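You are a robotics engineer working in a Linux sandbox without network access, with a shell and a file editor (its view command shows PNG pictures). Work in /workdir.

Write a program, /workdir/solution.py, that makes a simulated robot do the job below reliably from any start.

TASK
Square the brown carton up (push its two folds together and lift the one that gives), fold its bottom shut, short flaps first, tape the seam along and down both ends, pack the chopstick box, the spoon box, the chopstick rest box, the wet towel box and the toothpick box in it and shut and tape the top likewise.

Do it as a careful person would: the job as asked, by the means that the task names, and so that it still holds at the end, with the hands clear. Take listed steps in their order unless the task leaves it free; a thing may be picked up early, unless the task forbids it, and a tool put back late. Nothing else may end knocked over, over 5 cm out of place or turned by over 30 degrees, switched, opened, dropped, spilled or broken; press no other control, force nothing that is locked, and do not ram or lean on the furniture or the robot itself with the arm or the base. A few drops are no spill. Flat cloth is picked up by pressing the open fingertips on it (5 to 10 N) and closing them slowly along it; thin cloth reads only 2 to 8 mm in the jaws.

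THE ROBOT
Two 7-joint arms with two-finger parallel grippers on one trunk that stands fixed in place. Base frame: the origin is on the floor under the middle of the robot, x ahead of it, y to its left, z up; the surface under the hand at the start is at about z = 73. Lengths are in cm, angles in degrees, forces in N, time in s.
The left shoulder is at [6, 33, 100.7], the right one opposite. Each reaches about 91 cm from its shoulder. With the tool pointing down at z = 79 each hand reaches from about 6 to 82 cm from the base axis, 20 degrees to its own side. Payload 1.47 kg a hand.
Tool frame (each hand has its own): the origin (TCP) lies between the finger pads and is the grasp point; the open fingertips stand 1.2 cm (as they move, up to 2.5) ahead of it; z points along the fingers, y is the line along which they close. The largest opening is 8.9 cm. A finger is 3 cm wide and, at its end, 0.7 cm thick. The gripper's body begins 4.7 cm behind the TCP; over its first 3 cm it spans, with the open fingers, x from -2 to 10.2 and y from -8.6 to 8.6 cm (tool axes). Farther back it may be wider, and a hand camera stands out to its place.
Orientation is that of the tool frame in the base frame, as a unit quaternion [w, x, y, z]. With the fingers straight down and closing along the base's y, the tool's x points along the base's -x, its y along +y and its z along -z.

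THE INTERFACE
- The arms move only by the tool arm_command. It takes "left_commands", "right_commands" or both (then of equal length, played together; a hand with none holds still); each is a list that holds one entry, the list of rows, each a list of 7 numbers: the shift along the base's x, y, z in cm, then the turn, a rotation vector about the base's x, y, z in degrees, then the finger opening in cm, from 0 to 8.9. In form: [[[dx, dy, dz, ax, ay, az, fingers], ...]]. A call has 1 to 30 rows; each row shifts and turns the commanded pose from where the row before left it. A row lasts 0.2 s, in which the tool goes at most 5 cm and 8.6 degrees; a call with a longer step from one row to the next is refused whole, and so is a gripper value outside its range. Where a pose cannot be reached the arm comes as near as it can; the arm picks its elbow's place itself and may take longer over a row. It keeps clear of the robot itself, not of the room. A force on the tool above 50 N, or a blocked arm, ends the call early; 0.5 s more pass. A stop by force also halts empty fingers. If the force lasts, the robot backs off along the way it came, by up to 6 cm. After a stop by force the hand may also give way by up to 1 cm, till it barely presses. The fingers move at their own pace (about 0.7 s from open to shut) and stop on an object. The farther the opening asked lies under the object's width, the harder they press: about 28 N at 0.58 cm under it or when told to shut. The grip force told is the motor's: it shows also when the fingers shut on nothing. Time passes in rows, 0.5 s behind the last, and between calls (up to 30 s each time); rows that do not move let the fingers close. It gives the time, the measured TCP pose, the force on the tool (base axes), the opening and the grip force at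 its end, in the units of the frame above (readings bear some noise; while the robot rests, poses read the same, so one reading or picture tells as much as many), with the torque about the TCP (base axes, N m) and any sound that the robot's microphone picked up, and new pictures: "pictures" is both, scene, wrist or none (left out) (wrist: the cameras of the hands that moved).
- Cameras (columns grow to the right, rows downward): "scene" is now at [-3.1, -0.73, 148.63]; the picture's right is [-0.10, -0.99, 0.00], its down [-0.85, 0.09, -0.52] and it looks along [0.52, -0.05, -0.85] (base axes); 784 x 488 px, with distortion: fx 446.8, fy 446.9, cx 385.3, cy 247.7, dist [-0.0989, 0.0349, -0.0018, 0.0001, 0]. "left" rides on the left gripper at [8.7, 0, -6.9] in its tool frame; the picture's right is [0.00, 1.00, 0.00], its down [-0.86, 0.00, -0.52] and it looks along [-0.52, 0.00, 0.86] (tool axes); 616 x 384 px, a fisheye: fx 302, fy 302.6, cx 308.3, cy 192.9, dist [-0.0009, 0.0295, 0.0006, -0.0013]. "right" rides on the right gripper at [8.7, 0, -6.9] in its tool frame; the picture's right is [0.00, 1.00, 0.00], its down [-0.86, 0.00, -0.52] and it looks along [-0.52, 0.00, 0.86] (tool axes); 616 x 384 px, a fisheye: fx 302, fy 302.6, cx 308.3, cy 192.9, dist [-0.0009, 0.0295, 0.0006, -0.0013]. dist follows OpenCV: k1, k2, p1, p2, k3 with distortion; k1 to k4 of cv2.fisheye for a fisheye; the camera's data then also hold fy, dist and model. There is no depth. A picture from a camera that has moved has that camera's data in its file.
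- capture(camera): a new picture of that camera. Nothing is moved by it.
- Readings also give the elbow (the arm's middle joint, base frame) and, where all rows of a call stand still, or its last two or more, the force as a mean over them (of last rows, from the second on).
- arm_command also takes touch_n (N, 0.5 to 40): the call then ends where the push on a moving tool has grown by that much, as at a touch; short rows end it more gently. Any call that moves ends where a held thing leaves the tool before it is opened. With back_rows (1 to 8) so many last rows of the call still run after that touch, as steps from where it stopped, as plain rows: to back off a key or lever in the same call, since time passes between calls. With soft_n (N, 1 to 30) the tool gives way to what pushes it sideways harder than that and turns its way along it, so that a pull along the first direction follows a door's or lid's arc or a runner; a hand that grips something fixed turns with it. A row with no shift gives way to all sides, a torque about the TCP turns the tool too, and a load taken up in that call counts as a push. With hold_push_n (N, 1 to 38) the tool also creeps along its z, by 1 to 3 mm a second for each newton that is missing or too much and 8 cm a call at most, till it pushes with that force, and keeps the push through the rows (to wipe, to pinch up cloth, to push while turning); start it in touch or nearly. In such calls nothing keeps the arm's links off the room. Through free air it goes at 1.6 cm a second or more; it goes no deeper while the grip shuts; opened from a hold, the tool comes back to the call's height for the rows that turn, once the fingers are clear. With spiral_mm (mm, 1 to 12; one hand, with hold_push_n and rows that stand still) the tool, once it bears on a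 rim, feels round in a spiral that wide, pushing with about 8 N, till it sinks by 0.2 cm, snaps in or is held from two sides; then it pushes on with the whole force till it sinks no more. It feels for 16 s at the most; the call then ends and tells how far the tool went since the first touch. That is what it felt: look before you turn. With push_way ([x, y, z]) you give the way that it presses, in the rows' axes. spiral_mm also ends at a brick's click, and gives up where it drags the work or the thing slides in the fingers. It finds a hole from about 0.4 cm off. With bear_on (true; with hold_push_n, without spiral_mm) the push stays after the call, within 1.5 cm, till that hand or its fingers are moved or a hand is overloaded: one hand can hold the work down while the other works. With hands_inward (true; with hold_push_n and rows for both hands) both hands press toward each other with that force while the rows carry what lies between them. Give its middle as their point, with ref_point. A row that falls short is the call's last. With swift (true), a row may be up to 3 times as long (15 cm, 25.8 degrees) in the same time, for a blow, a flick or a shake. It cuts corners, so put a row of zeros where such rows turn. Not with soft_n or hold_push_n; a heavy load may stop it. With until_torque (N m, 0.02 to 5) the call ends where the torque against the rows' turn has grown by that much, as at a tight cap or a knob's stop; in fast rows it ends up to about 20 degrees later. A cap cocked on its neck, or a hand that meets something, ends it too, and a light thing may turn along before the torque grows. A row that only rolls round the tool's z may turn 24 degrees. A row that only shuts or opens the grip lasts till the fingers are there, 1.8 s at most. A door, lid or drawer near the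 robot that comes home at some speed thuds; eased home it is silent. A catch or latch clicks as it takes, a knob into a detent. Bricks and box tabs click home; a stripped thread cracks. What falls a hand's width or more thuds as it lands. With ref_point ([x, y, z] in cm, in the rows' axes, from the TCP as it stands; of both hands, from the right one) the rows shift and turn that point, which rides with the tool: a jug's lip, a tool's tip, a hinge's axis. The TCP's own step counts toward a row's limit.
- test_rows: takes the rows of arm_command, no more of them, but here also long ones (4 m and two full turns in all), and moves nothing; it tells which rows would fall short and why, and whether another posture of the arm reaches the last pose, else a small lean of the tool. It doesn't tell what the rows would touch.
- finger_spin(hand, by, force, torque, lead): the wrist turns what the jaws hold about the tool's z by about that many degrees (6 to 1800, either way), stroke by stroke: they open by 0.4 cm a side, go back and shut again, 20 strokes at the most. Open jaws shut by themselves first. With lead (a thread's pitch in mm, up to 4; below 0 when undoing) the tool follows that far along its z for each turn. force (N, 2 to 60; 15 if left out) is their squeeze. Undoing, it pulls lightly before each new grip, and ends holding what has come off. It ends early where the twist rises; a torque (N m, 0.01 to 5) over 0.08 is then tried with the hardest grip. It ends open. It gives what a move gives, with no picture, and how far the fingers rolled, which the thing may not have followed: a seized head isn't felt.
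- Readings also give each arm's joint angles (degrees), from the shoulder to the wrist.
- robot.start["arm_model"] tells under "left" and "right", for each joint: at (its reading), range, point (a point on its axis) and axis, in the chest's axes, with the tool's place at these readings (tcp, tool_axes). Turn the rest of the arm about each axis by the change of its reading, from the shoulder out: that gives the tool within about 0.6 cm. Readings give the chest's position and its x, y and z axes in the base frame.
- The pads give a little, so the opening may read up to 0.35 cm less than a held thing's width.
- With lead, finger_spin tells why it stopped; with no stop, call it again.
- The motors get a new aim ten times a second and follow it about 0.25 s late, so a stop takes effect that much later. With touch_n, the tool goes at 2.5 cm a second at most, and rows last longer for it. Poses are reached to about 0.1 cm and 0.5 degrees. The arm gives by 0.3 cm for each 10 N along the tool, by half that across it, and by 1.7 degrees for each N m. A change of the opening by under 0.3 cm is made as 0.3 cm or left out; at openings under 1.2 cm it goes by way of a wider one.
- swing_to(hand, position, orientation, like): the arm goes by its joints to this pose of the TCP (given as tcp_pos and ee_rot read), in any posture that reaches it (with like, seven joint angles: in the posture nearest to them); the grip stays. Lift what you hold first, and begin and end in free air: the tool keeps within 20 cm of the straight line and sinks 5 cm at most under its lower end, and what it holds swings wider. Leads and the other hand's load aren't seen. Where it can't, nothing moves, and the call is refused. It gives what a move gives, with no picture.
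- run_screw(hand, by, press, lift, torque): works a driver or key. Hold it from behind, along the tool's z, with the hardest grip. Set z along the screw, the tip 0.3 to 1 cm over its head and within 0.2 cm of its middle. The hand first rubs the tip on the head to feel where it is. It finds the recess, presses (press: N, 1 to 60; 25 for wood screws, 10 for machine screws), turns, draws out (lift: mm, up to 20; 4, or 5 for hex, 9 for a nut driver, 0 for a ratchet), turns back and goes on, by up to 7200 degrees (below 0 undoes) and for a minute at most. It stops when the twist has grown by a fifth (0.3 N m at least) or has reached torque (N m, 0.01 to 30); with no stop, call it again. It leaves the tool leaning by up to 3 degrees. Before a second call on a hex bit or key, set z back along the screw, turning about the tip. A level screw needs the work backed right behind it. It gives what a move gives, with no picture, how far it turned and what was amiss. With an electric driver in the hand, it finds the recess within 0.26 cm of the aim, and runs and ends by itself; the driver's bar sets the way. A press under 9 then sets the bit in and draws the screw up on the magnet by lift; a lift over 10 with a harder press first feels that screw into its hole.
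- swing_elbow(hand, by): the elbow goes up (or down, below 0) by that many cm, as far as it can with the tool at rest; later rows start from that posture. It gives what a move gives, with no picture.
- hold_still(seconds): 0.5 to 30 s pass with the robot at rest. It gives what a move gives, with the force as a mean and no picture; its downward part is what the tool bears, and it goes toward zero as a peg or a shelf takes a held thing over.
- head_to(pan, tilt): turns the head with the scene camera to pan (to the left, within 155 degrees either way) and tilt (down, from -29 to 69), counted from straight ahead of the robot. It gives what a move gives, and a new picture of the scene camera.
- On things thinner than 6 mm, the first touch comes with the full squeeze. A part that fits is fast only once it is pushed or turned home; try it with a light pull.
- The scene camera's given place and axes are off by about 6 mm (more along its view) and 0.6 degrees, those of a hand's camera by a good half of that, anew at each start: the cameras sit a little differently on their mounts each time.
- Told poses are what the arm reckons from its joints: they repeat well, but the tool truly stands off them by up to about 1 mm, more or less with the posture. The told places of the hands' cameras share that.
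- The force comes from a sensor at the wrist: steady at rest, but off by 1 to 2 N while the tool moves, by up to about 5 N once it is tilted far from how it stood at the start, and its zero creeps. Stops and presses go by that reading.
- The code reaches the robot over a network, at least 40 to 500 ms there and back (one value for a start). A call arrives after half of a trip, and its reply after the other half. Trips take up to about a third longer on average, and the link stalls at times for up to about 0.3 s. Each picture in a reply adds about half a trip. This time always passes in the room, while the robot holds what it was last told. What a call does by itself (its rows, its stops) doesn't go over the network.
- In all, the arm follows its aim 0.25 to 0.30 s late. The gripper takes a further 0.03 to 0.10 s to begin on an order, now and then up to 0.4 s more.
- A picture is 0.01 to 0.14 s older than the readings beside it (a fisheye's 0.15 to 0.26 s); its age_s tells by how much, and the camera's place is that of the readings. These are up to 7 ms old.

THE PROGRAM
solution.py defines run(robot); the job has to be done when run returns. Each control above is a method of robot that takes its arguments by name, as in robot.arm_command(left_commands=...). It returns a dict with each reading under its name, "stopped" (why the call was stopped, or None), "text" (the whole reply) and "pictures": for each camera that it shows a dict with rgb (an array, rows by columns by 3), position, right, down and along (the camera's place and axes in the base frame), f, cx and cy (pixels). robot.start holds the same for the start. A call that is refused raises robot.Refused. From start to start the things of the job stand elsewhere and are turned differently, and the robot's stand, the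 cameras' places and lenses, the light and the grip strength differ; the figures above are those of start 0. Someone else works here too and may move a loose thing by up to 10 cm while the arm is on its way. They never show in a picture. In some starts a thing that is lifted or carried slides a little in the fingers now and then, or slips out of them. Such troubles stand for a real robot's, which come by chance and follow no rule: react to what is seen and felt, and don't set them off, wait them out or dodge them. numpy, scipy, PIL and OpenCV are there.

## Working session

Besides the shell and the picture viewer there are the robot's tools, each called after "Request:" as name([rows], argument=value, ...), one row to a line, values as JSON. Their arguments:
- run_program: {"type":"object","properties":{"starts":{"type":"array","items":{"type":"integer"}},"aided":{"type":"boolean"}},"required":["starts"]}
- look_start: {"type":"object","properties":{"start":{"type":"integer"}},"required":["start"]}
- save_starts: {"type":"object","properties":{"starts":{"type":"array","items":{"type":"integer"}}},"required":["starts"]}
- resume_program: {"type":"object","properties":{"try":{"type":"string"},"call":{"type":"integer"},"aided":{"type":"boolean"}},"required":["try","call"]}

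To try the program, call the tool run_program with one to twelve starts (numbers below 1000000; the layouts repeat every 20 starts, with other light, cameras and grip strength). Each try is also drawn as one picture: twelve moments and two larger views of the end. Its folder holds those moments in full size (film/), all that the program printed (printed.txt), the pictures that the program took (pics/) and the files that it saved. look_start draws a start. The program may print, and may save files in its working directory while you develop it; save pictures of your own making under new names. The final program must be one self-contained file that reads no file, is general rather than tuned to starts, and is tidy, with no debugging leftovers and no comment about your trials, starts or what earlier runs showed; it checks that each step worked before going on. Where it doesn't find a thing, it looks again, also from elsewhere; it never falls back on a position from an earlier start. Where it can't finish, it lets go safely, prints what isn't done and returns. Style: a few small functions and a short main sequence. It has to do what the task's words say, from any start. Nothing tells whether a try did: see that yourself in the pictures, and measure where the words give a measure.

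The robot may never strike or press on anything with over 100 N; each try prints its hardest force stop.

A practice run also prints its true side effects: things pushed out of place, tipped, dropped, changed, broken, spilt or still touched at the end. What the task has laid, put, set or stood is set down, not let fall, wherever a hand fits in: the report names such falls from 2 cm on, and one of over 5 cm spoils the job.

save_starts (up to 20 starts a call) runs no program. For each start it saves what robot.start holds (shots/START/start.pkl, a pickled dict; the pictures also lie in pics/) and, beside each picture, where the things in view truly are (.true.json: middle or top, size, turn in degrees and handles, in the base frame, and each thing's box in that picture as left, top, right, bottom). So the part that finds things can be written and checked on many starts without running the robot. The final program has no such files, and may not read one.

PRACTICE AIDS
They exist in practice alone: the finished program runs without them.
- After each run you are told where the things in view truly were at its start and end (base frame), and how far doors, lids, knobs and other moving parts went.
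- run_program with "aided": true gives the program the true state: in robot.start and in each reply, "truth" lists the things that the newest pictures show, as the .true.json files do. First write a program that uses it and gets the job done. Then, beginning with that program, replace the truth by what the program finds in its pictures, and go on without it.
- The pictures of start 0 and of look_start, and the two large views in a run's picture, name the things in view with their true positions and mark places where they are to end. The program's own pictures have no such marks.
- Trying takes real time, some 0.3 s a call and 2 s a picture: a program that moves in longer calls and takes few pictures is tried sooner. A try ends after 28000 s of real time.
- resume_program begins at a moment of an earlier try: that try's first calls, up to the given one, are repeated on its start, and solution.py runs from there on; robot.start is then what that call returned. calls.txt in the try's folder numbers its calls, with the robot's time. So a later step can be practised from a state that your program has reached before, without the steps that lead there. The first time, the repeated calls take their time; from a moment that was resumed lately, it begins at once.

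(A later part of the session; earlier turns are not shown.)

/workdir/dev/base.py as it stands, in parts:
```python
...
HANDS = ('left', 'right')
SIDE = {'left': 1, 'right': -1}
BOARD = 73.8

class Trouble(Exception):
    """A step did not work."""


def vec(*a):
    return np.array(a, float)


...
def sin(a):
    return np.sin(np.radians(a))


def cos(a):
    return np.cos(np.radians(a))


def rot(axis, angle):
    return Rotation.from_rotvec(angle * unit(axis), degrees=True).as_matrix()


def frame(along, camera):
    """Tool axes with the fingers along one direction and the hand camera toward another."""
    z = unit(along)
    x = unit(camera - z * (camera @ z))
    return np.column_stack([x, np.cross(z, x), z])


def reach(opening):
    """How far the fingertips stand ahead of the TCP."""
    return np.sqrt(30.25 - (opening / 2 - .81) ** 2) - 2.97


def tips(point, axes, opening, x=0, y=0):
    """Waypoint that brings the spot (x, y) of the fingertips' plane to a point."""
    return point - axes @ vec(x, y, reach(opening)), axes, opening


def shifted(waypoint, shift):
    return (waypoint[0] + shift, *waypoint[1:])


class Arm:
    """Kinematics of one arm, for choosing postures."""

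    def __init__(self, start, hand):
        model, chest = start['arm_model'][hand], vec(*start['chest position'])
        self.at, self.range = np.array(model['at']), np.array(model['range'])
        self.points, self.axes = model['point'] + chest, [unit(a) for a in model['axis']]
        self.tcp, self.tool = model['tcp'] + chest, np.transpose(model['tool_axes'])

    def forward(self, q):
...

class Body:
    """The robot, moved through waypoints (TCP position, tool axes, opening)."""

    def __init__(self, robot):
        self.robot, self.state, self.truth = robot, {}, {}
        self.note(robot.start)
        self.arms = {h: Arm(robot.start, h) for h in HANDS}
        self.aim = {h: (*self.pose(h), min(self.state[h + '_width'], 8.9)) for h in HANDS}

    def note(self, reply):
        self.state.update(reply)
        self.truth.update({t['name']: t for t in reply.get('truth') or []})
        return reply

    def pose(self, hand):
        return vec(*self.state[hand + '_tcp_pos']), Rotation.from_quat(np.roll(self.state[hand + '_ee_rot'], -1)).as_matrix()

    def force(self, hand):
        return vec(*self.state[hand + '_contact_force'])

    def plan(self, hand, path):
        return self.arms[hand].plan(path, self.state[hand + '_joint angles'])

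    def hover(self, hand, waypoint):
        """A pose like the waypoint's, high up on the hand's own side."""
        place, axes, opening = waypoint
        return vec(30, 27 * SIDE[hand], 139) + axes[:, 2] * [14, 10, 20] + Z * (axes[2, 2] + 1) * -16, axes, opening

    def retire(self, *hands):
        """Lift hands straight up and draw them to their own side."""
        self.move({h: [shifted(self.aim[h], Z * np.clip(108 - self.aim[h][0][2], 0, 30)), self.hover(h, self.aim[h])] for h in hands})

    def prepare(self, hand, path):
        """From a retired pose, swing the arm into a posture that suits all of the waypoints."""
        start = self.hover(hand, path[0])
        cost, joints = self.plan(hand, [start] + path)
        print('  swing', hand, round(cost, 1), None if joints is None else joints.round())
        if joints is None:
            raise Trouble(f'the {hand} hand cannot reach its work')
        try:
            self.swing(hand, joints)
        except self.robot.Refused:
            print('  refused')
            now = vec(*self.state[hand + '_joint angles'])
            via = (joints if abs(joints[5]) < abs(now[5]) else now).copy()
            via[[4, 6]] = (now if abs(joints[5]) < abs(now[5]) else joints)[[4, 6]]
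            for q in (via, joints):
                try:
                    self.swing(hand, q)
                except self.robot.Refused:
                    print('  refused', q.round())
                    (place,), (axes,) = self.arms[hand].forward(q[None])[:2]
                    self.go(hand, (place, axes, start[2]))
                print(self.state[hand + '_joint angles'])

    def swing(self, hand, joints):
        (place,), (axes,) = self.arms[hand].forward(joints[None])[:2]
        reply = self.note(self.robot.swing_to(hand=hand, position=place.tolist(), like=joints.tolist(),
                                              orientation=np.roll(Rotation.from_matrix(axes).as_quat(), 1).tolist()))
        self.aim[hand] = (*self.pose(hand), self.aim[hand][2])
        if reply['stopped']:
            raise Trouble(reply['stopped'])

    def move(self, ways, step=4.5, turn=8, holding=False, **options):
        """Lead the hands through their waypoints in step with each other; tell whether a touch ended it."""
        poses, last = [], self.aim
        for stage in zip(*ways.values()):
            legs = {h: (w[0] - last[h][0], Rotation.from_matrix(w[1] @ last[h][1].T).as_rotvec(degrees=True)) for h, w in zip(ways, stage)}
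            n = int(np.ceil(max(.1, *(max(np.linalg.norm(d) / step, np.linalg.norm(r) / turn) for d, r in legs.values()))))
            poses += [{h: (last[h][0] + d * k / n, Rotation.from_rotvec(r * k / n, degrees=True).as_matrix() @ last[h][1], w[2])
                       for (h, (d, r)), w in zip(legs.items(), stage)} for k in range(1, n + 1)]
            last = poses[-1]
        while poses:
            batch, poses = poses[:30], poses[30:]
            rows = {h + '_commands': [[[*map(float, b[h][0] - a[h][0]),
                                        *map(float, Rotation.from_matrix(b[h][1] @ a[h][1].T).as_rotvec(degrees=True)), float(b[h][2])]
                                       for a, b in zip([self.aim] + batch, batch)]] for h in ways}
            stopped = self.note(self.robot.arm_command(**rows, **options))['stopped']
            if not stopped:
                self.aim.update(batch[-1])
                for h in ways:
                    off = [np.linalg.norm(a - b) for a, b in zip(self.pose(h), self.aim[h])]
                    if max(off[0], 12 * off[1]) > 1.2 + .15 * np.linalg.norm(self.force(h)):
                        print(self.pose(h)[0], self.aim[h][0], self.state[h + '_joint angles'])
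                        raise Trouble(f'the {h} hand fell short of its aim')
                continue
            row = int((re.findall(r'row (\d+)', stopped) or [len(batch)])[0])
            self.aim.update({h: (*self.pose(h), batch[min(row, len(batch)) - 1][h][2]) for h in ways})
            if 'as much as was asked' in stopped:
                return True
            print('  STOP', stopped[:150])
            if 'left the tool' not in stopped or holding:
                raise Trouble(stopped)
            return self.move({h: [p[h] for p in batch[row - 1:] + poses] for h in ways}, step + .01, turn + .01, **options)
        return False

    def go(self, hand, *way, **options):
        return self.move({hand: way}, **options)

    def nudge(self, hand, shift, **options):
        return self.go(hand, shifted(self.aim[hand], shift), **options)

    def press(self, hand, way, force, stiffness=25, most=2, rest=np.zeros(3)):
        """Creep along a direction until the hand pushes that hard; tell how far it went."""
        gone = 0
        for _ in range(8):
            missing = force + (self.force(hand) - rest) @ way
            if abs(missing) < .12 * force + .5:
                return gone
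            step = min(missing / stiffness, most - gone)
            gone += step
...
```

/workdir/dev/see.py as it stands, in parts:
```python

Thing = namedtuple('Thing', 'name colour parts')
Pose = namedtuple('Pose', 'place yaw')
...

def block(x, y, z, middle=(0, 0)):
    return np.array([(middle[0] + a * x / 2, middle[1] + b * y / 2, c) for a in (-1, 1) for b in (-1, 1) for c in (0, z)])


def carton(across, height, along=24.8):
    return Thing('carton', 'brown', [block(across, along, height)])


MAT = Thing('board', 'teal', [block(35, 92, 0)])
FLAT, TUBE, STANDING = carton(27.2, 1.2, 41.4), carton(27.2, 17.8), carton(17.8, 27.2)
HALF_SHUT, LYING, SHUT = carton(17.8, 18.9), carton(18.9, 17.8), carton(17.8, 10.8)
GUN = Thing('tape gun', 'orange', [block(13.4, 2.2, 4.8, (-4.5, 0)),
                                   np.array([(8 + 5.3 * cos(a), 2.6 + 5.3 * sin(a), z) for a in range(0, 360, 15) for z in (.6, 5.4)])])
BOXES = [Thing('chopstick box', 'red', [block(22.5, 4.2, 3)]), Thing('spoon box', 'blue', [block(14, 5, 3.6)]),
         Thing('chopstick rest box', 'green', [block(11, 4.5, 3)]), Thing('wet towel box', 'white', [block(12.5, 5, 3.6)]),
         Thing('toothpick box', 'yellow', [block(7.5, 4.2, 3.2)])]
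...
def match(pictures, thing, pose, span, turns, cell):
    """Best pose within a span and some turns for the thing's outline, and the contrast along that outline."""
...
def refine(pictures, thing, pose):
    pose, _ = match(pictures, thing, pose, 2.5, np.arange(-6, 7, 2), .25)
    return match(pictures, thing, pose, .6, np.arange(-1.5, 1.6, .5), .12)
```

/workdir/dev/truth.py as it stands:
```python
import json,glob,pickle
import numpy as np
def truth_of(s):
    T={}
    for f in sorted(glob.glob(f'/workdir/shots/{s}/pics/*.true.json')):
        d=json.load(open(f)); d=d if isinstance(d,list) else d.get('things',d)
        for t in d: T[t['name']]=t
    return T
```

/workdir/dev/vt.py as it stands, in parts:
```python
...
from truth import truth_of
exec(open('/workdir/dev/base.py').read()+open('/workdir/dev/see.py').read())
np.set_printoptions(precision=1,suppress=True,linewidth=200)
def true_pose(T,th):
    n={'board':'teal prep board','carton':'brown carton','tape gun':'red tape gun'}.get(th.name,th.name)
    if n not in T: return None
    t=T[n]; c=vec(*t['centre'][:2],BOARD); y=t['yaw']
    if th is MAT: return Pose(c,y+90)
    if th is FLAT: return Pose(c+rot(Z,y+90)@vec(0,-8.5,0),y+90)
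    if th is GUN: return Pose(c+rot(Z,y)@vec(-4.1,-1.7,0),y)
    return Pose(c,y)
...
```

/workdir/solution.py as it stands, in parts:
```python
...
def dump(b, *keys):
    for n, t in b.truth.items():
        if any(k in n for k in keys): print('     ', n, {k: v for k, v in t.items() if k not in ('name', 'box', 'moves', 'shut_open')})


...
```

View /workdir/v/a.png

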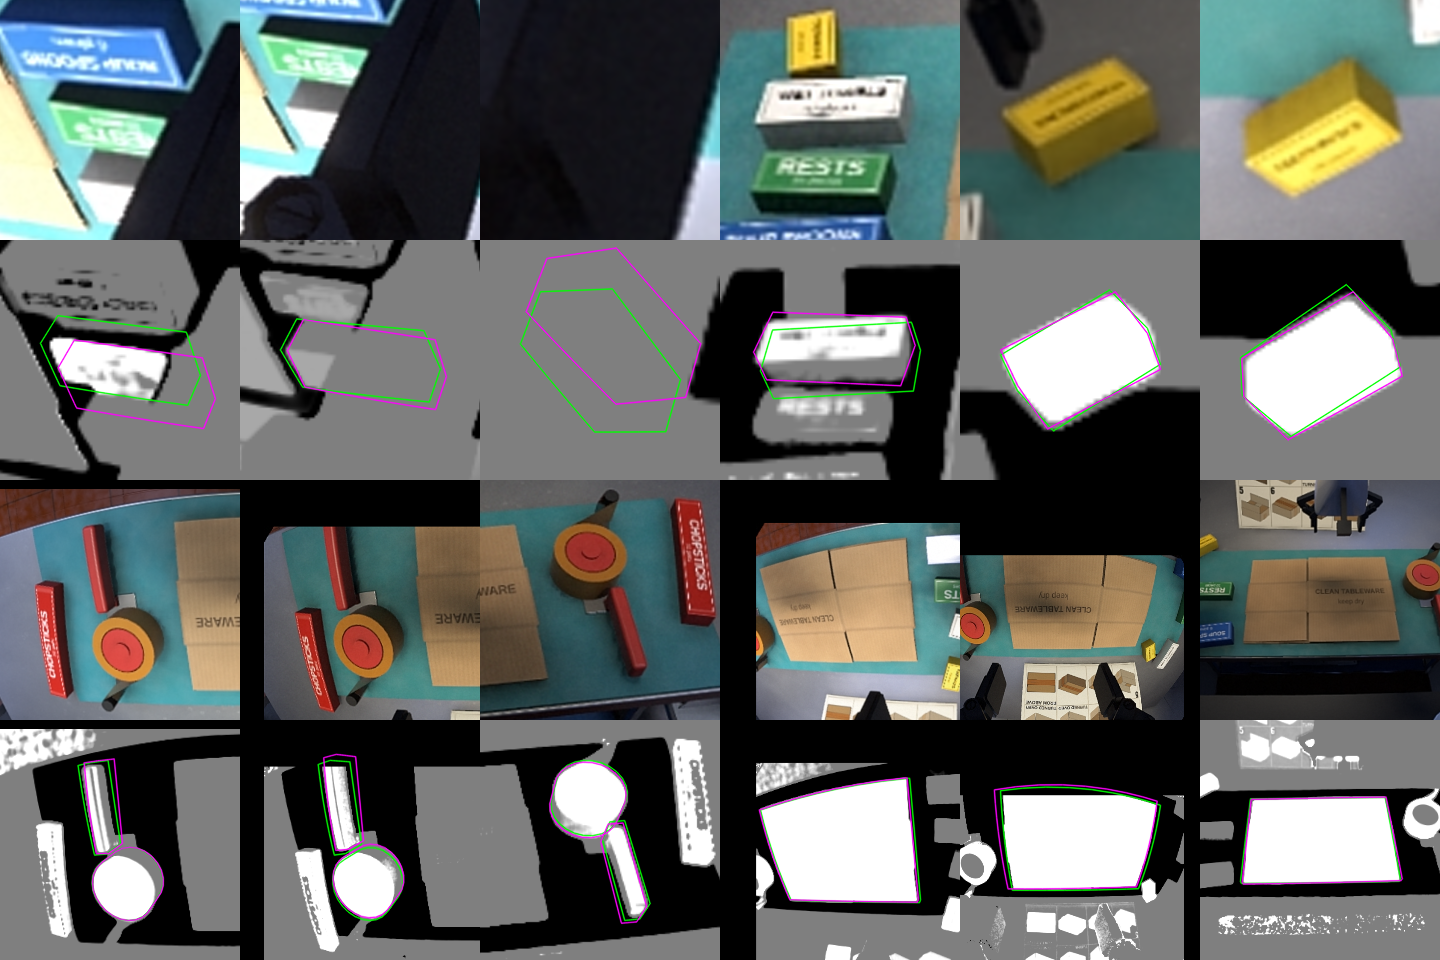

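```bash
cd /workdir; python3 - <<'E'
s=open('dev/base.py').read()
s=s.replace('''class Trouble(Exception):
    """A step did not work."""
''','''class Trouble(Exception):
    """A step did not work."""
''')
i=s.index('class Body:')
s=s[:i]+'''class Body:
    """The robot, moved through waypoints (TCP position, tool axes, opening)."""

    def __init__(self, robot):
        self.robot, self.state, self.heard = robot, dict(robot.start), ''
        self.arms = {h: Arm(robot.start, h) for h in HANDS}
        self.aim = {h: (*self.pose(h), min(self.state[h + '_width'], 8.9)) for h in HANDS}

    def note(self, reply):
        self.state.update(reply)
        self.heard += str(reply.get('heard') or '')
        return reply

    def pose(self, hand):
        return vec(*self.state[hand + '_tcp_pos']), Rotation.from_quat(np.roll(self.state[hand + '_ee_rot'], -1)).as_matrix()

    def force(self, hand):
        return vec(*self.state[hand + '_contact_force'])

    def look(self, camera):
        if camera in HANDS:
            self.note(self.robot.hold_still(seconds=.5))
        return self.note(self.robot.capture(camera=camera))['pictures'][camera]

    def hover(self, hand, waypoint):
        """A pose like the waypoint's, high up on the hand's own side."""
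        _, axes, opening = waypoint
        return vec(30, 27 * SIDE[hand], 123) + axes[:, 2] * [14, 10, 4], axes, opening

    def retire(self, *hands):
        """Lift hands straight up and draw them to their own side."""
        self.move({h: [shifted(self.aim[h], Z * np.clip(108 - self.aim[h][0][2], 0, 30)), self.hover(h, self.aim[h])] for h in hands})

    def plan(self, hand, path):
        return self.arms[hand].plan([self.hover(hand, path[0])] + path, self.state[hand + '_joint angles'])

    def prepare(self, hand, path):
        """From a retired pose, swing the arm into a posture that suits all of the waypoints."""
        cost, joints = self.plan(hand, path)
        dbg(self, 'swing', hand, round(cost, 1), None if joints is None else joints.round())
        if joints is None:
            raise Trouble(f'the {hand} hand cannot reach its work')
        places, axes = self.arms[hand].forward(np.linspace(self.state[hand + '_joint angles'], joints, 9)[1:])[:2]
        try:
            self.note(self.robot.swing_to(hand=hand, position=places[-1].tolist(), like=joints.tolist(),
                                          orientation=np.roll(Rotation.from_matrix(axes[-1]).as_quat(), 1).tolist()))
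            self.aim[hand] = (*self.pose(hand), self.aim[hand][2])
        except self.robot.Refused:
            dbg(self, 'REFUSED')
            self.go(hand, *[(place, turn, self.aim[hand][2]) for place, turn in zip(places, axes)])

    def move(self, ways, step=4.5, turn=8, holding=False, **options):
        """Lead the hands through their waypoints in step with each other; tell whether a touch ended it."""
        poses, last = [], self.aim
        for stage in zip(*ways.values()):
            legs = {h: leg(last[h], w) for h, w in zip(ways, stage)}
            n = int(np.ceil(max(.1, *(max(np.linalg.norm(d) / step, np.linalg.norm(r) / turn) for d, r in legs.values()))))
            poses += [{h: (last[h][0] + d * k / n, Rotation.from_rotvec(r * k / n, degrees=True).as_matrix() @ last[h][1], w[2])
                       for (h, (d, r)), w in zip(legs.items(), stage)} for k in range(1, n + 1)]
            last = poses[-1]
        while poses:
            batch, poses = poses[:30], poses[30:]
            rows = {h + '_commands': [[np.r_[(*leg(a[h], b[h]), b[h][2])].tolist() for a, b in zip([self.aim] + batch, batch)]] for h in ways}
            stopped = self.note(self.robot.arm_command(**rows, **options))['stopped']
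            if not stopped:
                self.aim.update(batch[-1])
                self.check_arrival(ways)
                continue
            row = min(int((re.findall(r'row (\\d+)', stopped) or [len(batch)])[0]), len(batch)) - 1
            self.aim.update({h: (*self.pose(h), batch[row][h][2]) for h in ways})
            if 'as much as was asked' in stopped:
                return True
            dbg(self, 'STOP', stopped[:90])
            if 'left the tool' not in stopped or holding:
                raise Trouble(stopped)
            return self.move({h: [p[h] for p in batch[row:] + poses] for h in ways}, step + .01, turn + .01, **options)
        return False

    def check_arrival(self, hands):
        for hand in hands:
            shift, turn = map(np.linalg.norm, leg(self.pose(hand), self.aim[hand]))
            if max(shift, turn / 4) > 1.2 + .15 * np.linalg.norm(self.force(hand)):
                dbg(self, 'SHORT', self.aim[hand][0], shift, turn, self.state[hand + '_joint angles'])
                raise Trouble(f'the {hand} hand fell short of its aim')

    def go(self, hand, *way, **options):
        return self.move({hand: way}, **options)

    def nudge(self, hand, shift, **options):
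        return self.go(hand, shifted(self.aim[hand], shift), **options)

    def press(self, hand, way, force, stiffness=25, most=2, rest=0):
        """Creep along a direction until the hand pushes that hard; tell how far it went."""
        gone = 0
        for _ in range(10):
            missing = force + (self.force(hand) - rest) @ way
            if abs(missing) < .12 * force + .5:
                return gone
            step = min(missing / stiffness, most - gone)
            gone += step
            self.nudge(hand, way * step, step=.3)
        raise Trouble(f'the {hand} hand feels nothing to press on')
'''
s=s.replace('''class Arm:''','''def leg(start, end):
    """Shift and rotation vector from one waypoint to another."""
    return end[0] - start[0], Rotation.from_matrix(end[1] @ start[1].T).as_rotvec(degrees=True)


def require(condition, trouble):
    if not condition:
        raise Trouble(trouble)


class Arm:''')
open('dev/base.py','w').write(s)
s=open('dev/see.py').read()
s=s.replace("carton(27.2, 1.2, 41.4)","carton(27.2, 1.2, 41.8)").replace("block(13.4, 2.2, 4.8, (-4.5, 0))","block(13.4, 2.2, 3.2, (-4.5, 0, 1.3))")
s=s.replace('''def block(x, y, z, middle=(0, 0)):
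    return np.array([(middle[0] + a * x / 2, middle[1] + b * y / 2, c) for a in (-1, 1) for b in (-1, 1) for c in (0, z)])''',
'''def block(x, y, z, foot=(0, 0, 0)):
    return np.array([(a * x / 2, b * y / 2, c) for a in (-1, 1) for b in (-1, 1) for c in (0, z)]) + foot''')
s=s.replace("Thing = namedtuple('Thing', 'name colour parts')","Thing = namedtuple('Thing', 'name colour parts')")
open('dev/see.py','w').write(s)
E
sed -i 's/vec(0,-8.5,0)/vec(0,-8.8,0)/' dev/vt.py
cat > dev/find.py <<'E'


def size(thing):
    return np.ptp(thing.parts[0], axis=0)


def find(body, thing, around, span=15, turns=np.arange(-30, 31, 5)):
    """Search for a thing with the head camera, and failing that with the hands' cameras over the board."""
    pose, contrast = match([body.look('scene')], thing, around, span, turns, .6)
    dbg(body, 'find', thing, pose, contrast)
    for hand in HANDS:
        if contrast < .3:
            view = viewpoint(MAT, Pose(around.place + Y * SIDE[hand] * span / 2 + Z * 10, 0), X)
            body.prepare(hand, [view])
            body.go(hand, view)
            pose, contrast = match([body.look(hand)], thing, around, span, turns, .6)
            dbg(body, 'find again', thing, pose, contrast)
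            body.retire(hand)
    require(contrast >= .3, f'the {thing.name} is not to be seen')
    return pose


def viewpoint(thing, pose, camera):
    """Waypoint that puts a hand's camera over a thing, with the fingers out of the way."""
    corners = np.concatenate(thing.parts) @ rot(Z, pose.yaw).T
    axes = frame(camera * sin(15) - Z * cos(15), camera)
    eye = pose.place + (corners.max(0) + corners.min(0)) * [.5, .5, 0] + Z * (corners[:, 2].max() + np.clip(np.ptp(corners @ camera) + 10, 22, 32))
    return eye - axes @ vec(8.7, 0, -6.9), axes, 8.9


def survey(body, hand, thing, pose, camera=X):
    """Measure a thing's pose from straight above, following it if it has been moved."""
    for _ in range(3):
        body.go(hand, viewpoint(thing, pose, camera))
        picture, before = body.look(hand), pose
        pose, contrast = refine([picture], thing, match([picture], thing, pose, 12, np.arange(-30, 31, 5), .5)[0])
        dbg(body, 'survey', thing, pose, contrast)
        pose = AID(body, thing, pose)
        if np.linalg.norm(pose.place - before.place) < 3:
            return pose
    raise Trouble(f'the {thing.name} is not where it was seen')


def measure(body, shape, around):
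    """Find the carton and survey it with the right hand, which ends retired."""
    pose = find(body, shape, around)
    body.prepare('right', [viewpoint(shape, pose, X)])
    pose = survey(body, 'right', shape, pose)
    body.retire('right')
    return pose
E
cat > dev/square.py <<'E'


def square(body, flat):
    """Open the flat carton into a tube that lies on a long wall; return about where that is."""
    across, along = rot(Z, flat.yaw)[:, :2].T

    def finger(hand, point, lean=0):
        return tips(point + Z * .7 * sin(lean), frame(-Z * cos(lean) - SIDE[hand] * along * sin(lean), across), 0)

    def lift(angle, loaded=1):
        load, lean = loaded * np.interp(angle, [12, 22, 40], [give, .7 * give, .25]), np.interp(angle, [15, 35], [0, 20])
        depth = np.interp(angle, [15, 45], [0, 1])
        point = right + along * (17 * (1 - cos(angle)) + load + (depth + 1) * sin(lean)) + Z * (17 * sin(angle) - .6 - depth)
        return finger('left', left - along * load), finger('right', point, lean)

    def carry(angle, press=0):
        load, slide = np.interp(angle, [15, 40, 80, 90], [.5, .7, .3, 0]), np.interp(angle, [45, 70], [0, 6])
        fold = left - along * (24.7 + .8 * sin(angle) + 17 * cos(angle) + slide - load) + Z * (17 * sin(angle) - .8 - press)
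        fold += along * (.62 if angle < 70 else 1.3 * cos(angle) / sin(angle))
        return (finger('left', left - along * slide, np.interp(angle, [50, 80], [0, 25])),
                tips(fold, frame(along * sin(20) - Z * cos(20), across), 5, y=2.5))

    def both(pairs, **options):
        body.move(dict(zip(HANDS, zip(*pairs))), turn=4, **options)
        dbg(body, 'both')

    folds = {h: flat.place - across * 2.8 + along * SIDE[h] * 20.8 for h in HANDS}
    for h in HANDS:
        body.prepare(h, [finger(h, folds[h] + Z * 10), finger(h, folds[h]), finger(h, flat.place + along * SIDE[h] * 8 + Z * 12, 20)])
    body.move({h: [finger(h, folds[h] + Z * 10), finger(h, folds[h] + Z * 5)] for h in HANDS})
    body.move({h: [finger(h, folds[h] + along * SIDE[h] * out + Z * up) for out, up in ((0, 2.4), (2.4, 2.4), (1.7, 1.8))] for h in HANDS}, step=1.5)
    for h in HANDS:
        require(body.nudge(h, -Z * 2.6, step=.3, touch_n=3) and body.aim[h][0][2] - reach(0) < BOARD + .5, 'no room beside the fold')
        body.nudge(h, Z * .2)
    require(body.nudge('right', along * 3.5, step=.25, touch_n=5), 'no carton between the fingers')
    left, right = [body.pose(h)[0] - Z * reach(0) for h in HANDS]
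    dbg(body, 'gap', (left - right) @ along)
    require(abs((left - right) @ along - 43) < .8, 'the fingers are not on the folds')
    give = 0
    for _ in range(4):
        squeeze = (body.force('left') - body.force('right')) @ along / 2
        if squeeze < 27:
            give += (30 - squeeze) / 22
            both([lift(2)], step=.4)
    both([lift(a) for a in (*np.arange(2.7, 9, .7), 10, 12, 14, 17, 20, 24)], step=.9)
    dbg(body, 'angles')
    both([lift(a) for a in range(28, 45, 4)], step=.9)
    dbg(body, 'angles')
    both([lift(a) for a in range(48, 65, 4)], step=.9)
    dbg(body, 'angles')
    both([lift(a, 0) for a in range(55, 10, -10)], step=2)
    fork = shifted(carry(15)[1], -along * 2)
    body.go('right', shifted(body.aim['right'], Z * 8 - along * .5), shifted(fork, Z * 8), fork, step=3)
    dbg(body, 'angles')
    both([carry(a) for a in range(15, 85, 5)], step=1)
    body.go('right', carry(82, .8)[1], step=.3)
    body.go('left', shifted(body.aim['left'], along * 6 + Z * 14), shifted(body.aim['left'], along * 18 + Z * 22), step=3)
    body.go('right', *[carry(a, np.interp(a, [90, 120], [.8, .5]))[1] for a in (*range(85, 135, 5), 133, 135, 137, 138)], step=1)
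    dbg(body, 'angles')
    body.go('right', *[carry(a)[1] for a in range(130, 65, -10)], step=2)
    body.nudge('right', Z * 6 - along * 3)
    body.retire(*HANDS)
    dbg(body, 'angles')
    return Pose(flat.place + along * 4, flat.yaw)
E
cat > dev/flip.py <<'E'


def flip(body, shape, start, goal):
    """Press the end walls between both hands and roll the carton a quarter turn away from the robot."""
    depth, _, height = size(shape) / 2
    bias = np.interp(max(start.place[0], goal.place[0]), [52, 62], [0, 25])

    def grip(hand, share, out=0, up=0):
        heading = rot(Z, start.yaw + share * (goal.yaw - start.yaw))
        roll, along = heading @ rot(Y, 90 * share), heading[:, 1] * SIDE[hand]
        middle = start.place + share * (goal.place - start.place) + Z * (height * cos(90 * share) + depth * sin(90 * share) + up)
        slant = roll @ rot(Y, -45 - bias) @ -Z
        return tips(middle + along * (12.4 + out) - roll[:, 0] * 1.2, frame(slant * sin(30) - along * cos(30), -slant), 3, x=1.5)

    def arc(hand, out):
        return [grip(hand, share, out, 1.5) for share in np.linspace(0, 1, 7)]

    for h in HANDS:
        body.prepare(h, [grip(h, 0, 10, 18), grip(h, 0, 3), *arc(h, 0)[::2], grip(h, 1, 8, 14)])
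    body.move({h: [grip(h, 0, 10, 18), grip(h, 0, 4, 6), grip(h, 0, 2.5)] for h in HANDS})
    out, rest = 0, body.force('left') - body.force('right')
    for _ in range(5):
        body.move({h: [grip(h, 0, out)] for h in HANDS}, step=.5)
        squeeze = (body.force('left') - body.force('right') - rest) @ rot(Z, start.yaw)[:, 1] / 2
        dbg(body, 'squeeze', out, squeeze)
        if squeeze > 11:
            break
        out -= (14 - squeeze) / 35
    require(squeeze > 11, 'no carton between the hands')
    body.move({h: arc(h, out) for h in HANDS}, step=2, turn=6, holding=True)
    body.move({h: [grip(h, 1, out, -1.5)] for h in HANDS}, step=.25, touch_n=3)
    dbg(body, 'down', body.pose('left')[0][2] - grip('left', 1)[0][2])
    body.move({h: [shifted(body.aim[h], rot(Z, goal.yaw)[:, 1] * SIDE[h] * 3)] for h in HANDS}, step=.7)
    body.move({h: [grip(h, 1, 5, 4), grip(h, 1, 10, 16)] for h in HANDS})
    body.retire(*HANDS)
E
cat > dev/fold.py <<'E'


def on_rim(shape, pose):
    """Function that gives the point so far along, across and above the middle of the rim that the flaps fold over."""
    return lambda along, across, up: pose.place + rot(Z, pose.yaw) @ vec(across, along, size(shape)[2] - .2 + up)


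def leaning(hand, pose, angle, camera):
    return frame(rot(Z, pose.yaw) @ (-Z * cos(angle) - SIDE[hand] * Y * sin(angle)), rot(Z, pose.yaw) @ camera)


def fold(body, shape, pose):
    """Fold the short flaps in and crease the long ones over them, so that the carton takes that shape once they are pressed."""
    rim = on_rim(shape, pose)

    def short(hand, angle, off=0, up=0, lean=15):
        off += .2 + 1.5 * abs(cos(angle - lean))
        spot = rim(SIDE[hand] * (12.2 - 5 * sin(angle) + off * cos(angle)), -3.5, 5 * cos(angle) - .4 + up + off * sin(angle))
        return tips(spot, leaning(hand, pose, lean, SIDE[hand] * Y), 0)

    def both_short(along, up):
        return tips(rim(along, 3.6, up), leaning('left', pose, 0, X), 8.9)

    def edge(side, along, angle, up=0):
        spot = rim(along, side * (8.9 - 8.5 * sin(angle)), 8.5 * cos(angle) + .2 * sin(angle) + .4 + up)
        return tips(spot, leaning('right', pose, 35, X), 0)

    def crease(side, along):
        body.go('right', edge(side, along, 0, 4), edge(side, along, 0, .8))
        require(body.go('right', edge(side, along, 0, -1.2), step=.3, touch_n=3), 'no flap under the finger')
        body.press('right', -Z, 16)
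        level = body.aim['right'][0][2] - edge(side, along, 0)[0][2]
        dbg(body, 'level', level)
        body.go('right', *[edge(side, along, a, level) for a in (5, 10, 16, 22, 28, 35, 42, 50, 58)], step=.6)
        dbg(body, 'angles')
        if side < 0:
            body.go('left', both_short(0, 13), both_short(15, 15))
        body.go('right', *[edge(side, along, a) for a in (68, 78, 89)], step=1)
        body.go('right', *[edge(side, along, a, .5) for a in (70, 55, 40)], edge(side, along, 30, 5), step=2)
        dbg(body, 'angles')

    body.prepare('left', [short('left', 0, 4, 12), short('left', 0), short('left', 104), both_short(4, 12), both_short(0, 0)])
    body.prepare('right', [short('right', 0, 4, 12), short('right', 0), short('right', 104), edge(-1, -10.5, 0), edge(1, 0, 0)])
    body.move({h: [short(h, 0, 4, 12), short(h, 0, 2.5, 6), short(h, 0, 2)] for h in HANDS})
    body.move({h: [short(h, a) for a in range(0, 105, 13)] for h in HANDS}, step=1)
    dbg(body, 'angles')
    body.go('right', short('right', 102, lean=35))
    body.go('left', short('left', 60, 1), short('left', 60, 1, 12), both_short(4, 13), both_short(2.5, 7))
    body.go('left', both_short(2.5, 0), both_short(0, 0), both_short(0, -1), step=1)
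    dbg(body, 'angles')
    body.go('right', short('right', 90, 2, lean=35), shifted(short('right', 90, 12, lean=35), rim(-8, 0, 0) - rim(0, 0, 0)), edge(-1, -12, 0, 6))
    dbg(body, 'angles')
    crease(-1, -10.5)
    crease(1, 0)
    body.retire(*HANDS)


def pin(body, shape, pose):
    """Press both long flaps shut with the left hand."""
    def fork(up):
        return tips(on_rim(shape, pose)(6, 0, up + .6), leaning('left', pose, 25, Y), 8)

    body.prepare('left', [fork(14), fork(0)])
    body.go('left', fork(14), fork(7))
    body.go('left', fork(.5), step=1)
    gone = body.press('left', -Z, 22)
    dbg(body, 'pinned', gone)
    dbg(body, 'angles')
    require(gone > .5, 'the long flaps do not lie flat')
E
cat > dev/tape.py <<'E'


def gun_grip(gun, up, opening):
    return gun.place + Z * (2.9 + up), frame(-Z, rot(Z, gun.yaw)[:, 0]), opening


def take_gun(body, board):
    """Pick the gun up by its handle; return where it lay."""
    gun = find(body, GUN, Pose(board.place - Y * 30, 0), 25)
    body.prepare('right', [viewpoint(GUN, gun, rot(Z, gun.yaw)[:, 0]), gun_grip(gun, 0, 6)])
    gun = survey(body, 'right', GUN, gun, rot(Z, gun.yaw)[:, 0])
    body.go('right', gun_grip(gun, 10, 6), gun_grip(gun, 5, 6))
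    require(not body.go('right', gun_grip(gun, 0, 6), step=.6, touch_n=5), 'something is in the way of the handle')
    body.go('right', *[gun_grip(gun, 0, 0)] * 3)
    dbg(body, 'grip')
    require(1.7 < body.state['right_width'] < 2.7, 'the handle is not in the jaws')
    body.go('right', gun_grip(gun, 3, 0), step=1, holding=True)
    return gun


def put_gun(body, gun):
    body.go('right', gun_grip(gun, 22, 0), gun_grip(gun, 3, 0), holding=True)
    body.go('right', gun_grip(gun, -1, 0), step=.3, touch_n=3)
    dbg(body, 'gun down', body.aim['right'][0][2] - gun_grip(gun, 0, 0)[0][2])
    body.go('right', *[(*body.aim['right'][:2], 6)] * 3)
    body.retire('right')


def tape(body, shape, pose):
    """Roll one strip up the right end, along the seam and down the left end, the left hand holding the carton."""
    rim, along = on_rim(shape, pose), rot(Z, pose.yaw)[:, 1]

    def roller(place, up, tilt=0):
        down, behind = -Z * cos(tilt) - along * sin(tilt), Z * sin(tilt) - along * cos(tilt)
        return rim(place, 0, up) - down * 18.25 + behind * 3.35, frame(np.cross(behind, down), down), 0

    def roll(*way, **options):
        body.go('right', *way, holding=True, **options)
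        dbg(body, 'roll', body.pose('right')[0] + body.pose('right')[1] @ vec(18.25, 3.35, 0) - rim(0, 0, 0), body.heard)

    def finger(place, out, up, lean=0):
        return tips(rim(place, out, up), rot(Z, pose.yaw) @ frame(X * sin(lean) - Z * cos(lean), X), 0)

    turning = [(body.aim['right'][0] + Z * 20, *body.aim['right'][1:]), (vec(44, -32, 111), frame(vec(1, -1.4, -1), Y), 0),
               (vec(46, -30, rim(0, 0, 23)[2]), rot(Z, -25) @ frame(X, -Z), 0), roller(-19, 3)]
    over = [finger(42, 5, 25, 30), finger(22, 8, 29, 40), finger(0, 4, 24, 20), finger(-3, 0, 3)]
    roll(*turning, roller(-16, -6), roller(-14.8, -6))
    rest, body.heard = body.force('right'), ''
    wall = -14.8 + body.press('right', along, 7, 6, 4, rest)
    roll(roller(wall, 0), roller(-13.1, 1.3, 5), roller(-12.2, 2.1, 12), roller(-11.2, 2, 15), step=1, turn=4)
    level = 2 - body.press('right', -Z, 8, 20, 2, rest)
    for place, tilt in ((-7, 15), (-2, 15), (4, 30), (10, 45)):
        roll(roller(place, level, tilt), step=1, turn=4)
        level -= body.press('right', -Z, 8, 25 - tilt / 3, 1, rest)
        if place == -2:
            body.go('left', shifted(body.aim['left'], Z * 3), shifted(body.aim['left'], Z * 12 + along * 12), over[0])
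    body.go('left', *over[1:], finger(-3, 0, 1.2))
    body.press('left', -Z, 18, most=2.5)
    roll(roller(12.4, level, 45), roller(13.6, 1.2, 45), roller(14.3, 0, 45), roller(14.2, -.5, 45), step=.7)
    wall = 14.2 - body.press('right', -along, 7, 10, 3, rest)
    roll(roller(wall, -6, 45), roller(15.5, -6, 45), step=1)
    body.go('left', *over[::-1])
    roll(roller(15.5, 4, 45), roller(0, 5, 10), *turning[:0:-1])
    body.retire('left')


def seal(body, shape, pose, board):
    pin(body, shape, pose)
    body.prepare('right', [viewpoint(shape, pose, X)])
    pose = survey(body, 'right', shape, pose)
    body.retire('right')
    gun = take_gun(body, board)
    tape(body, shape, pose)
    put_gun(body, gun)
    return pose
E
cat > dev/pack.py <<'E'


def pack(body, box, slot, pose, board):
    """Set a box down lengthwise in the open carton, then push it to a long wall if its slot says so."""
    along, side, floor = slot
    _, width, height = size(box)
    hold = height - 1.6

    def inside(across, up, opening, lean=0):
        axes = rot(Z, pose.yaw) @ frame(X * across * lean - Z * 15, Y if along <= 0 else -Y)
        return tips(pose.place + rot(Z, pose.yaw) @ vec(across, along, floor + up), axes, opening)

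    def grip(up, opening, turn, lean):
        camera = rot(Z, spot.yaw + turn)[:, 0]
        outward = camera * np.sign(camera[0])
        return tips(spot.place + Z * (hold + up), frame(outward * sin(lean) - Z * cos(lean), camera), opening)

    def way(turn, lean):
        return [viewpoint(box, spot, rot(Z, spot.yaw + turn)[:, 0]), grip(0, width, turn, lean), grip(20, width, turn, lean),
                inside(0, 22, width), inside(0, 0, width)]

    spot = find(body, box, board, 48, np.arange(-90, 90, 6))
    hand = 'left' if spot.place[1] > pose.place[1] else 'right'
    turn, lean = min(((t, a) for t in (0, 180) for a in (0, 15)), key=lambda o: body.plan(hand, way(*o))[0] + o[1])
    body.prepare(hand, way(turn, lean))
    spot = survey(body, hand, box, spot, rot(Z, spot.yaw + turn)[:, 0])
    body.go(hand, grip(9, width + 1.8, turn, lean), grip(3, width + 1.8, turn, lean))
    require(not body.go(hand, grip(0, width + 1.8, turn, lean), step=.6, touch_n=4), f'something is in the way of the {box.name}')
    body.go(hand, *[(*grip(0, width, turn, lean)[:2], 0)] * 3)
    dbg(body, 'grip')
    require(abs(body.state[hand + '_width'] - width) < .6, f'the {box.name} is not in the jaws')
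    carry = [grip(2, width, turn, lean), grip(22, width, turn, lean), inside(side, hold + 23 - floor, width), inside(side, hold + 20 - floor, width)]
    body.go(hand, *[(*w[:2], 0) for w in carry], holding=True)
    dbg(body, 'carried')
    body.go(hand, (*inside(side, hold - 1, width)[:2], 0), step=.5, touch_n=3, holding=True)
    gap = body.aim[hand][0][2] - inside(side, hold, width)[0][2]
    dbg(body, 'set down', gap)
    require(gap < 2, f'the {box.name} does not go in')
    body.go(hand, *[(*body.aim[hand][:2], width + .8)] * 3, inside(side, height + 1.5, width + .8), step=1)
    if side:
        behind, wall = side * (-.6 - width / 2), side * (7.7 - width)
        body.go(hand, *[inside(behind, height + 1.5, 0, 1)] * 3, inside(behind, 1.4, 0, 1), inside(wall, 1.4, 0, 1), inside(0, 4, 0), step=.7)
        dbg(body, 'pushed')
    body.go(hand, inside(0, 23 - floor, body.aim[hand][2]))
    body.retire(hand)
E
cat > dev/m.py <<'E'


SLOTS = [(0, 1, .8), (3.5, -1, .8), (-5.5, 0, .8), (-4.8, 0, 3.8), (6, 0, .8)]


def run(robot):
    body = Body(robot)
    dbg(body, 'init')
    body.retire(*HANDS)
    board = find(body, MAT, Pose(vec(50, 0, BOARD), 0), 25)
    spot = Pose(np.clip(vec(53, 0, BOARD), board.place - [7, 3, 0], board.place + [5, 5, 0]), 0)
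    pose = square(body, measure(body, FLAT, board))
    flip(body, TUBE, measure(body, TUBE, pose), spot)
    pose = measure(body, STANDING, spot)
    fold(body, HALF_SHUT, pose)
    pose = seal(body, HALF_SHUT, pose, board)
    flip(body, HALF_SHUT, measure(body, HALF_SHUT, pose), spot)
    flip(body, LYING, measure(body, LYING, spot), spot)
    for box, slot in zip(BOXES, SLOTS):
        pack(body, box, slot, measure(body, HALF_SHUT, spot), board)
    pose = measure(body, HALF_SHUT, spot)
    fold(body, SHUT, pose)
    pose = seal(body, SHUT, pose, board)
    measure(body, SHUT, pose)
E
cat > dev/dbg.py <<'E'


import pickle
np.set_printoptions(precision=1, suppress=True, linewidth=200)
LOG, SEEN = [], {}
def truths(b): return {t['name']: t for t in b.state.get('truth') or []}
def true_pose(b, th):
    T = truths(b); n = {'board': 'teal prep board', 'carton': 'brown carton', 'tape gun': 'red tape gun'}.get(th.name, th.name)
    if n not in T: return None
    t = T[n]; c = vec(*t['centre'][:2], BOARD); y = t['yaw']
    if th is GUN: return Pose(c + rot(Z, y) @ vec(-4.1, -1.7, 0), y)
    if th.name not in ('board', 'carton'): return Pose(c, y)
    y = y % 180 - 90; R = rot(Z, y)
    if th is MAT or th is TUBE: return Pose(c, y)
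    if th is FLAT: return Pose(c + R @ vec(0, -8.8, 0), y)
    if th is LYING: return Pose(c + R @ vec(-4.15, 0, 0), y)
    return Pose(c + R @ vec(8.7 if t['centre'][2] > 84 else -8.7, 0, 0), y)
def AID(b, th, pose):
    t = true_pose(b, th)
    if t is None: return pose
    d = (t.yaw - pose.yaw + 90) % 180 - 90
    if np.linalg.norm(t.place - pose.place) > 1 or abs(d) > 5: print('   AIDED'); return Pose(t.place, pose.yaw + d)
    return pose
def dbg(b, tag, *a):
    l = b.state; head = '%5.0f %s' % (l['t'], tag)
    for n, t in truths(b).items():
        if n.endswith(('box', 'gun', 'carton')):
            if n in SEEN and np.linalg.norm(np.subtract(SEEN[n], t['centre'])) > 1.5 and n != 'brown carton': print('      moved', n, SEEN[n], t['centre'], t['yaw'], t['tilt'])
            SEEN[n] = t['centre']
    if a and isinstance(a[0], Thing):
        th, p, q = a; t = true_pose(b, th); cam = list(l['pictures'])[0]
        print(head, th.name, p.place[:2], p.yaw, 'q %.2f' % q, 'err', None if t is None else np.r_[(p.place - t.place)[:2], (p.yaw - t.yaw + 90) % 180 - 90])
        LOG.append(dict(tag=tag, t=l['t'], thing=[k for k, v in {**globals(), **{f'BOXES[{i}]': x for i, x in enumerate(BOXES)}}.items() if v is th][0], pose=tuple(p), true=t and tuple(t), picture=l['pictures'][cam], truth=truths(b)))
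        pickle.dump(LOG[-1], open('look%03d.pkl' % len(LOG), 'wb'))
    elif tag == 'angles':
        if 'truth' not in b.robot.start: return
        b.look('scene'); T = truths(b); g = lambda n: T.get('brown carton ' + n, {}).get('now', '-'); c = T.get('brown carton', {})
        print(head, 'W', g('left wall'), g('right wall'), g('back wall'), 'B', *[g(k + ' bottom flap') for k in ('left', 'right', 'front', 'back')], 'T', *[g(k + ' top flap') for k in ('left', 'right', 'front', 'back')], *[c.get(k) for k in ('centre', 'yaw', 'tilt')])
    elif tag in ('swing', 'STOP', 'SHORT', 'REFUSED'):
        print(head, *a)
    else:
        print(head, *[round(x, 2) if isinstance(x, float) else x for x in a], *[f"{h[0]}{b.pose(h)[0].round(1)}F{np.round(l[h + '_contact_force']).astype(int)}w{l[h + '_width']:.1f}" for h in HANDS if b.pose(h)[0][2] < 116])
E
cat > dev/mk.sh <<'E'
cd /workdir/dev; cat base.py see.py dbg.py find.py square.py flip.py fold.py tape.py pack.py m.py $1 > ../solution.py
E
sh dev/mk.sh; python3 -c "
import solution as s, numpy as np
d=s.frame(s.X,-s.Z); print(d@s.vec(18.25,3.35,0))"
```

```text
[  0.    3.4 -18.2]
```

```bash
cd /workdir; sed -i 's/abs(cos(angle - lean))/abs(cos(angle + lean))/' dev/fold.py; sh dev/mk.sh
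```

```text
(no output)
```

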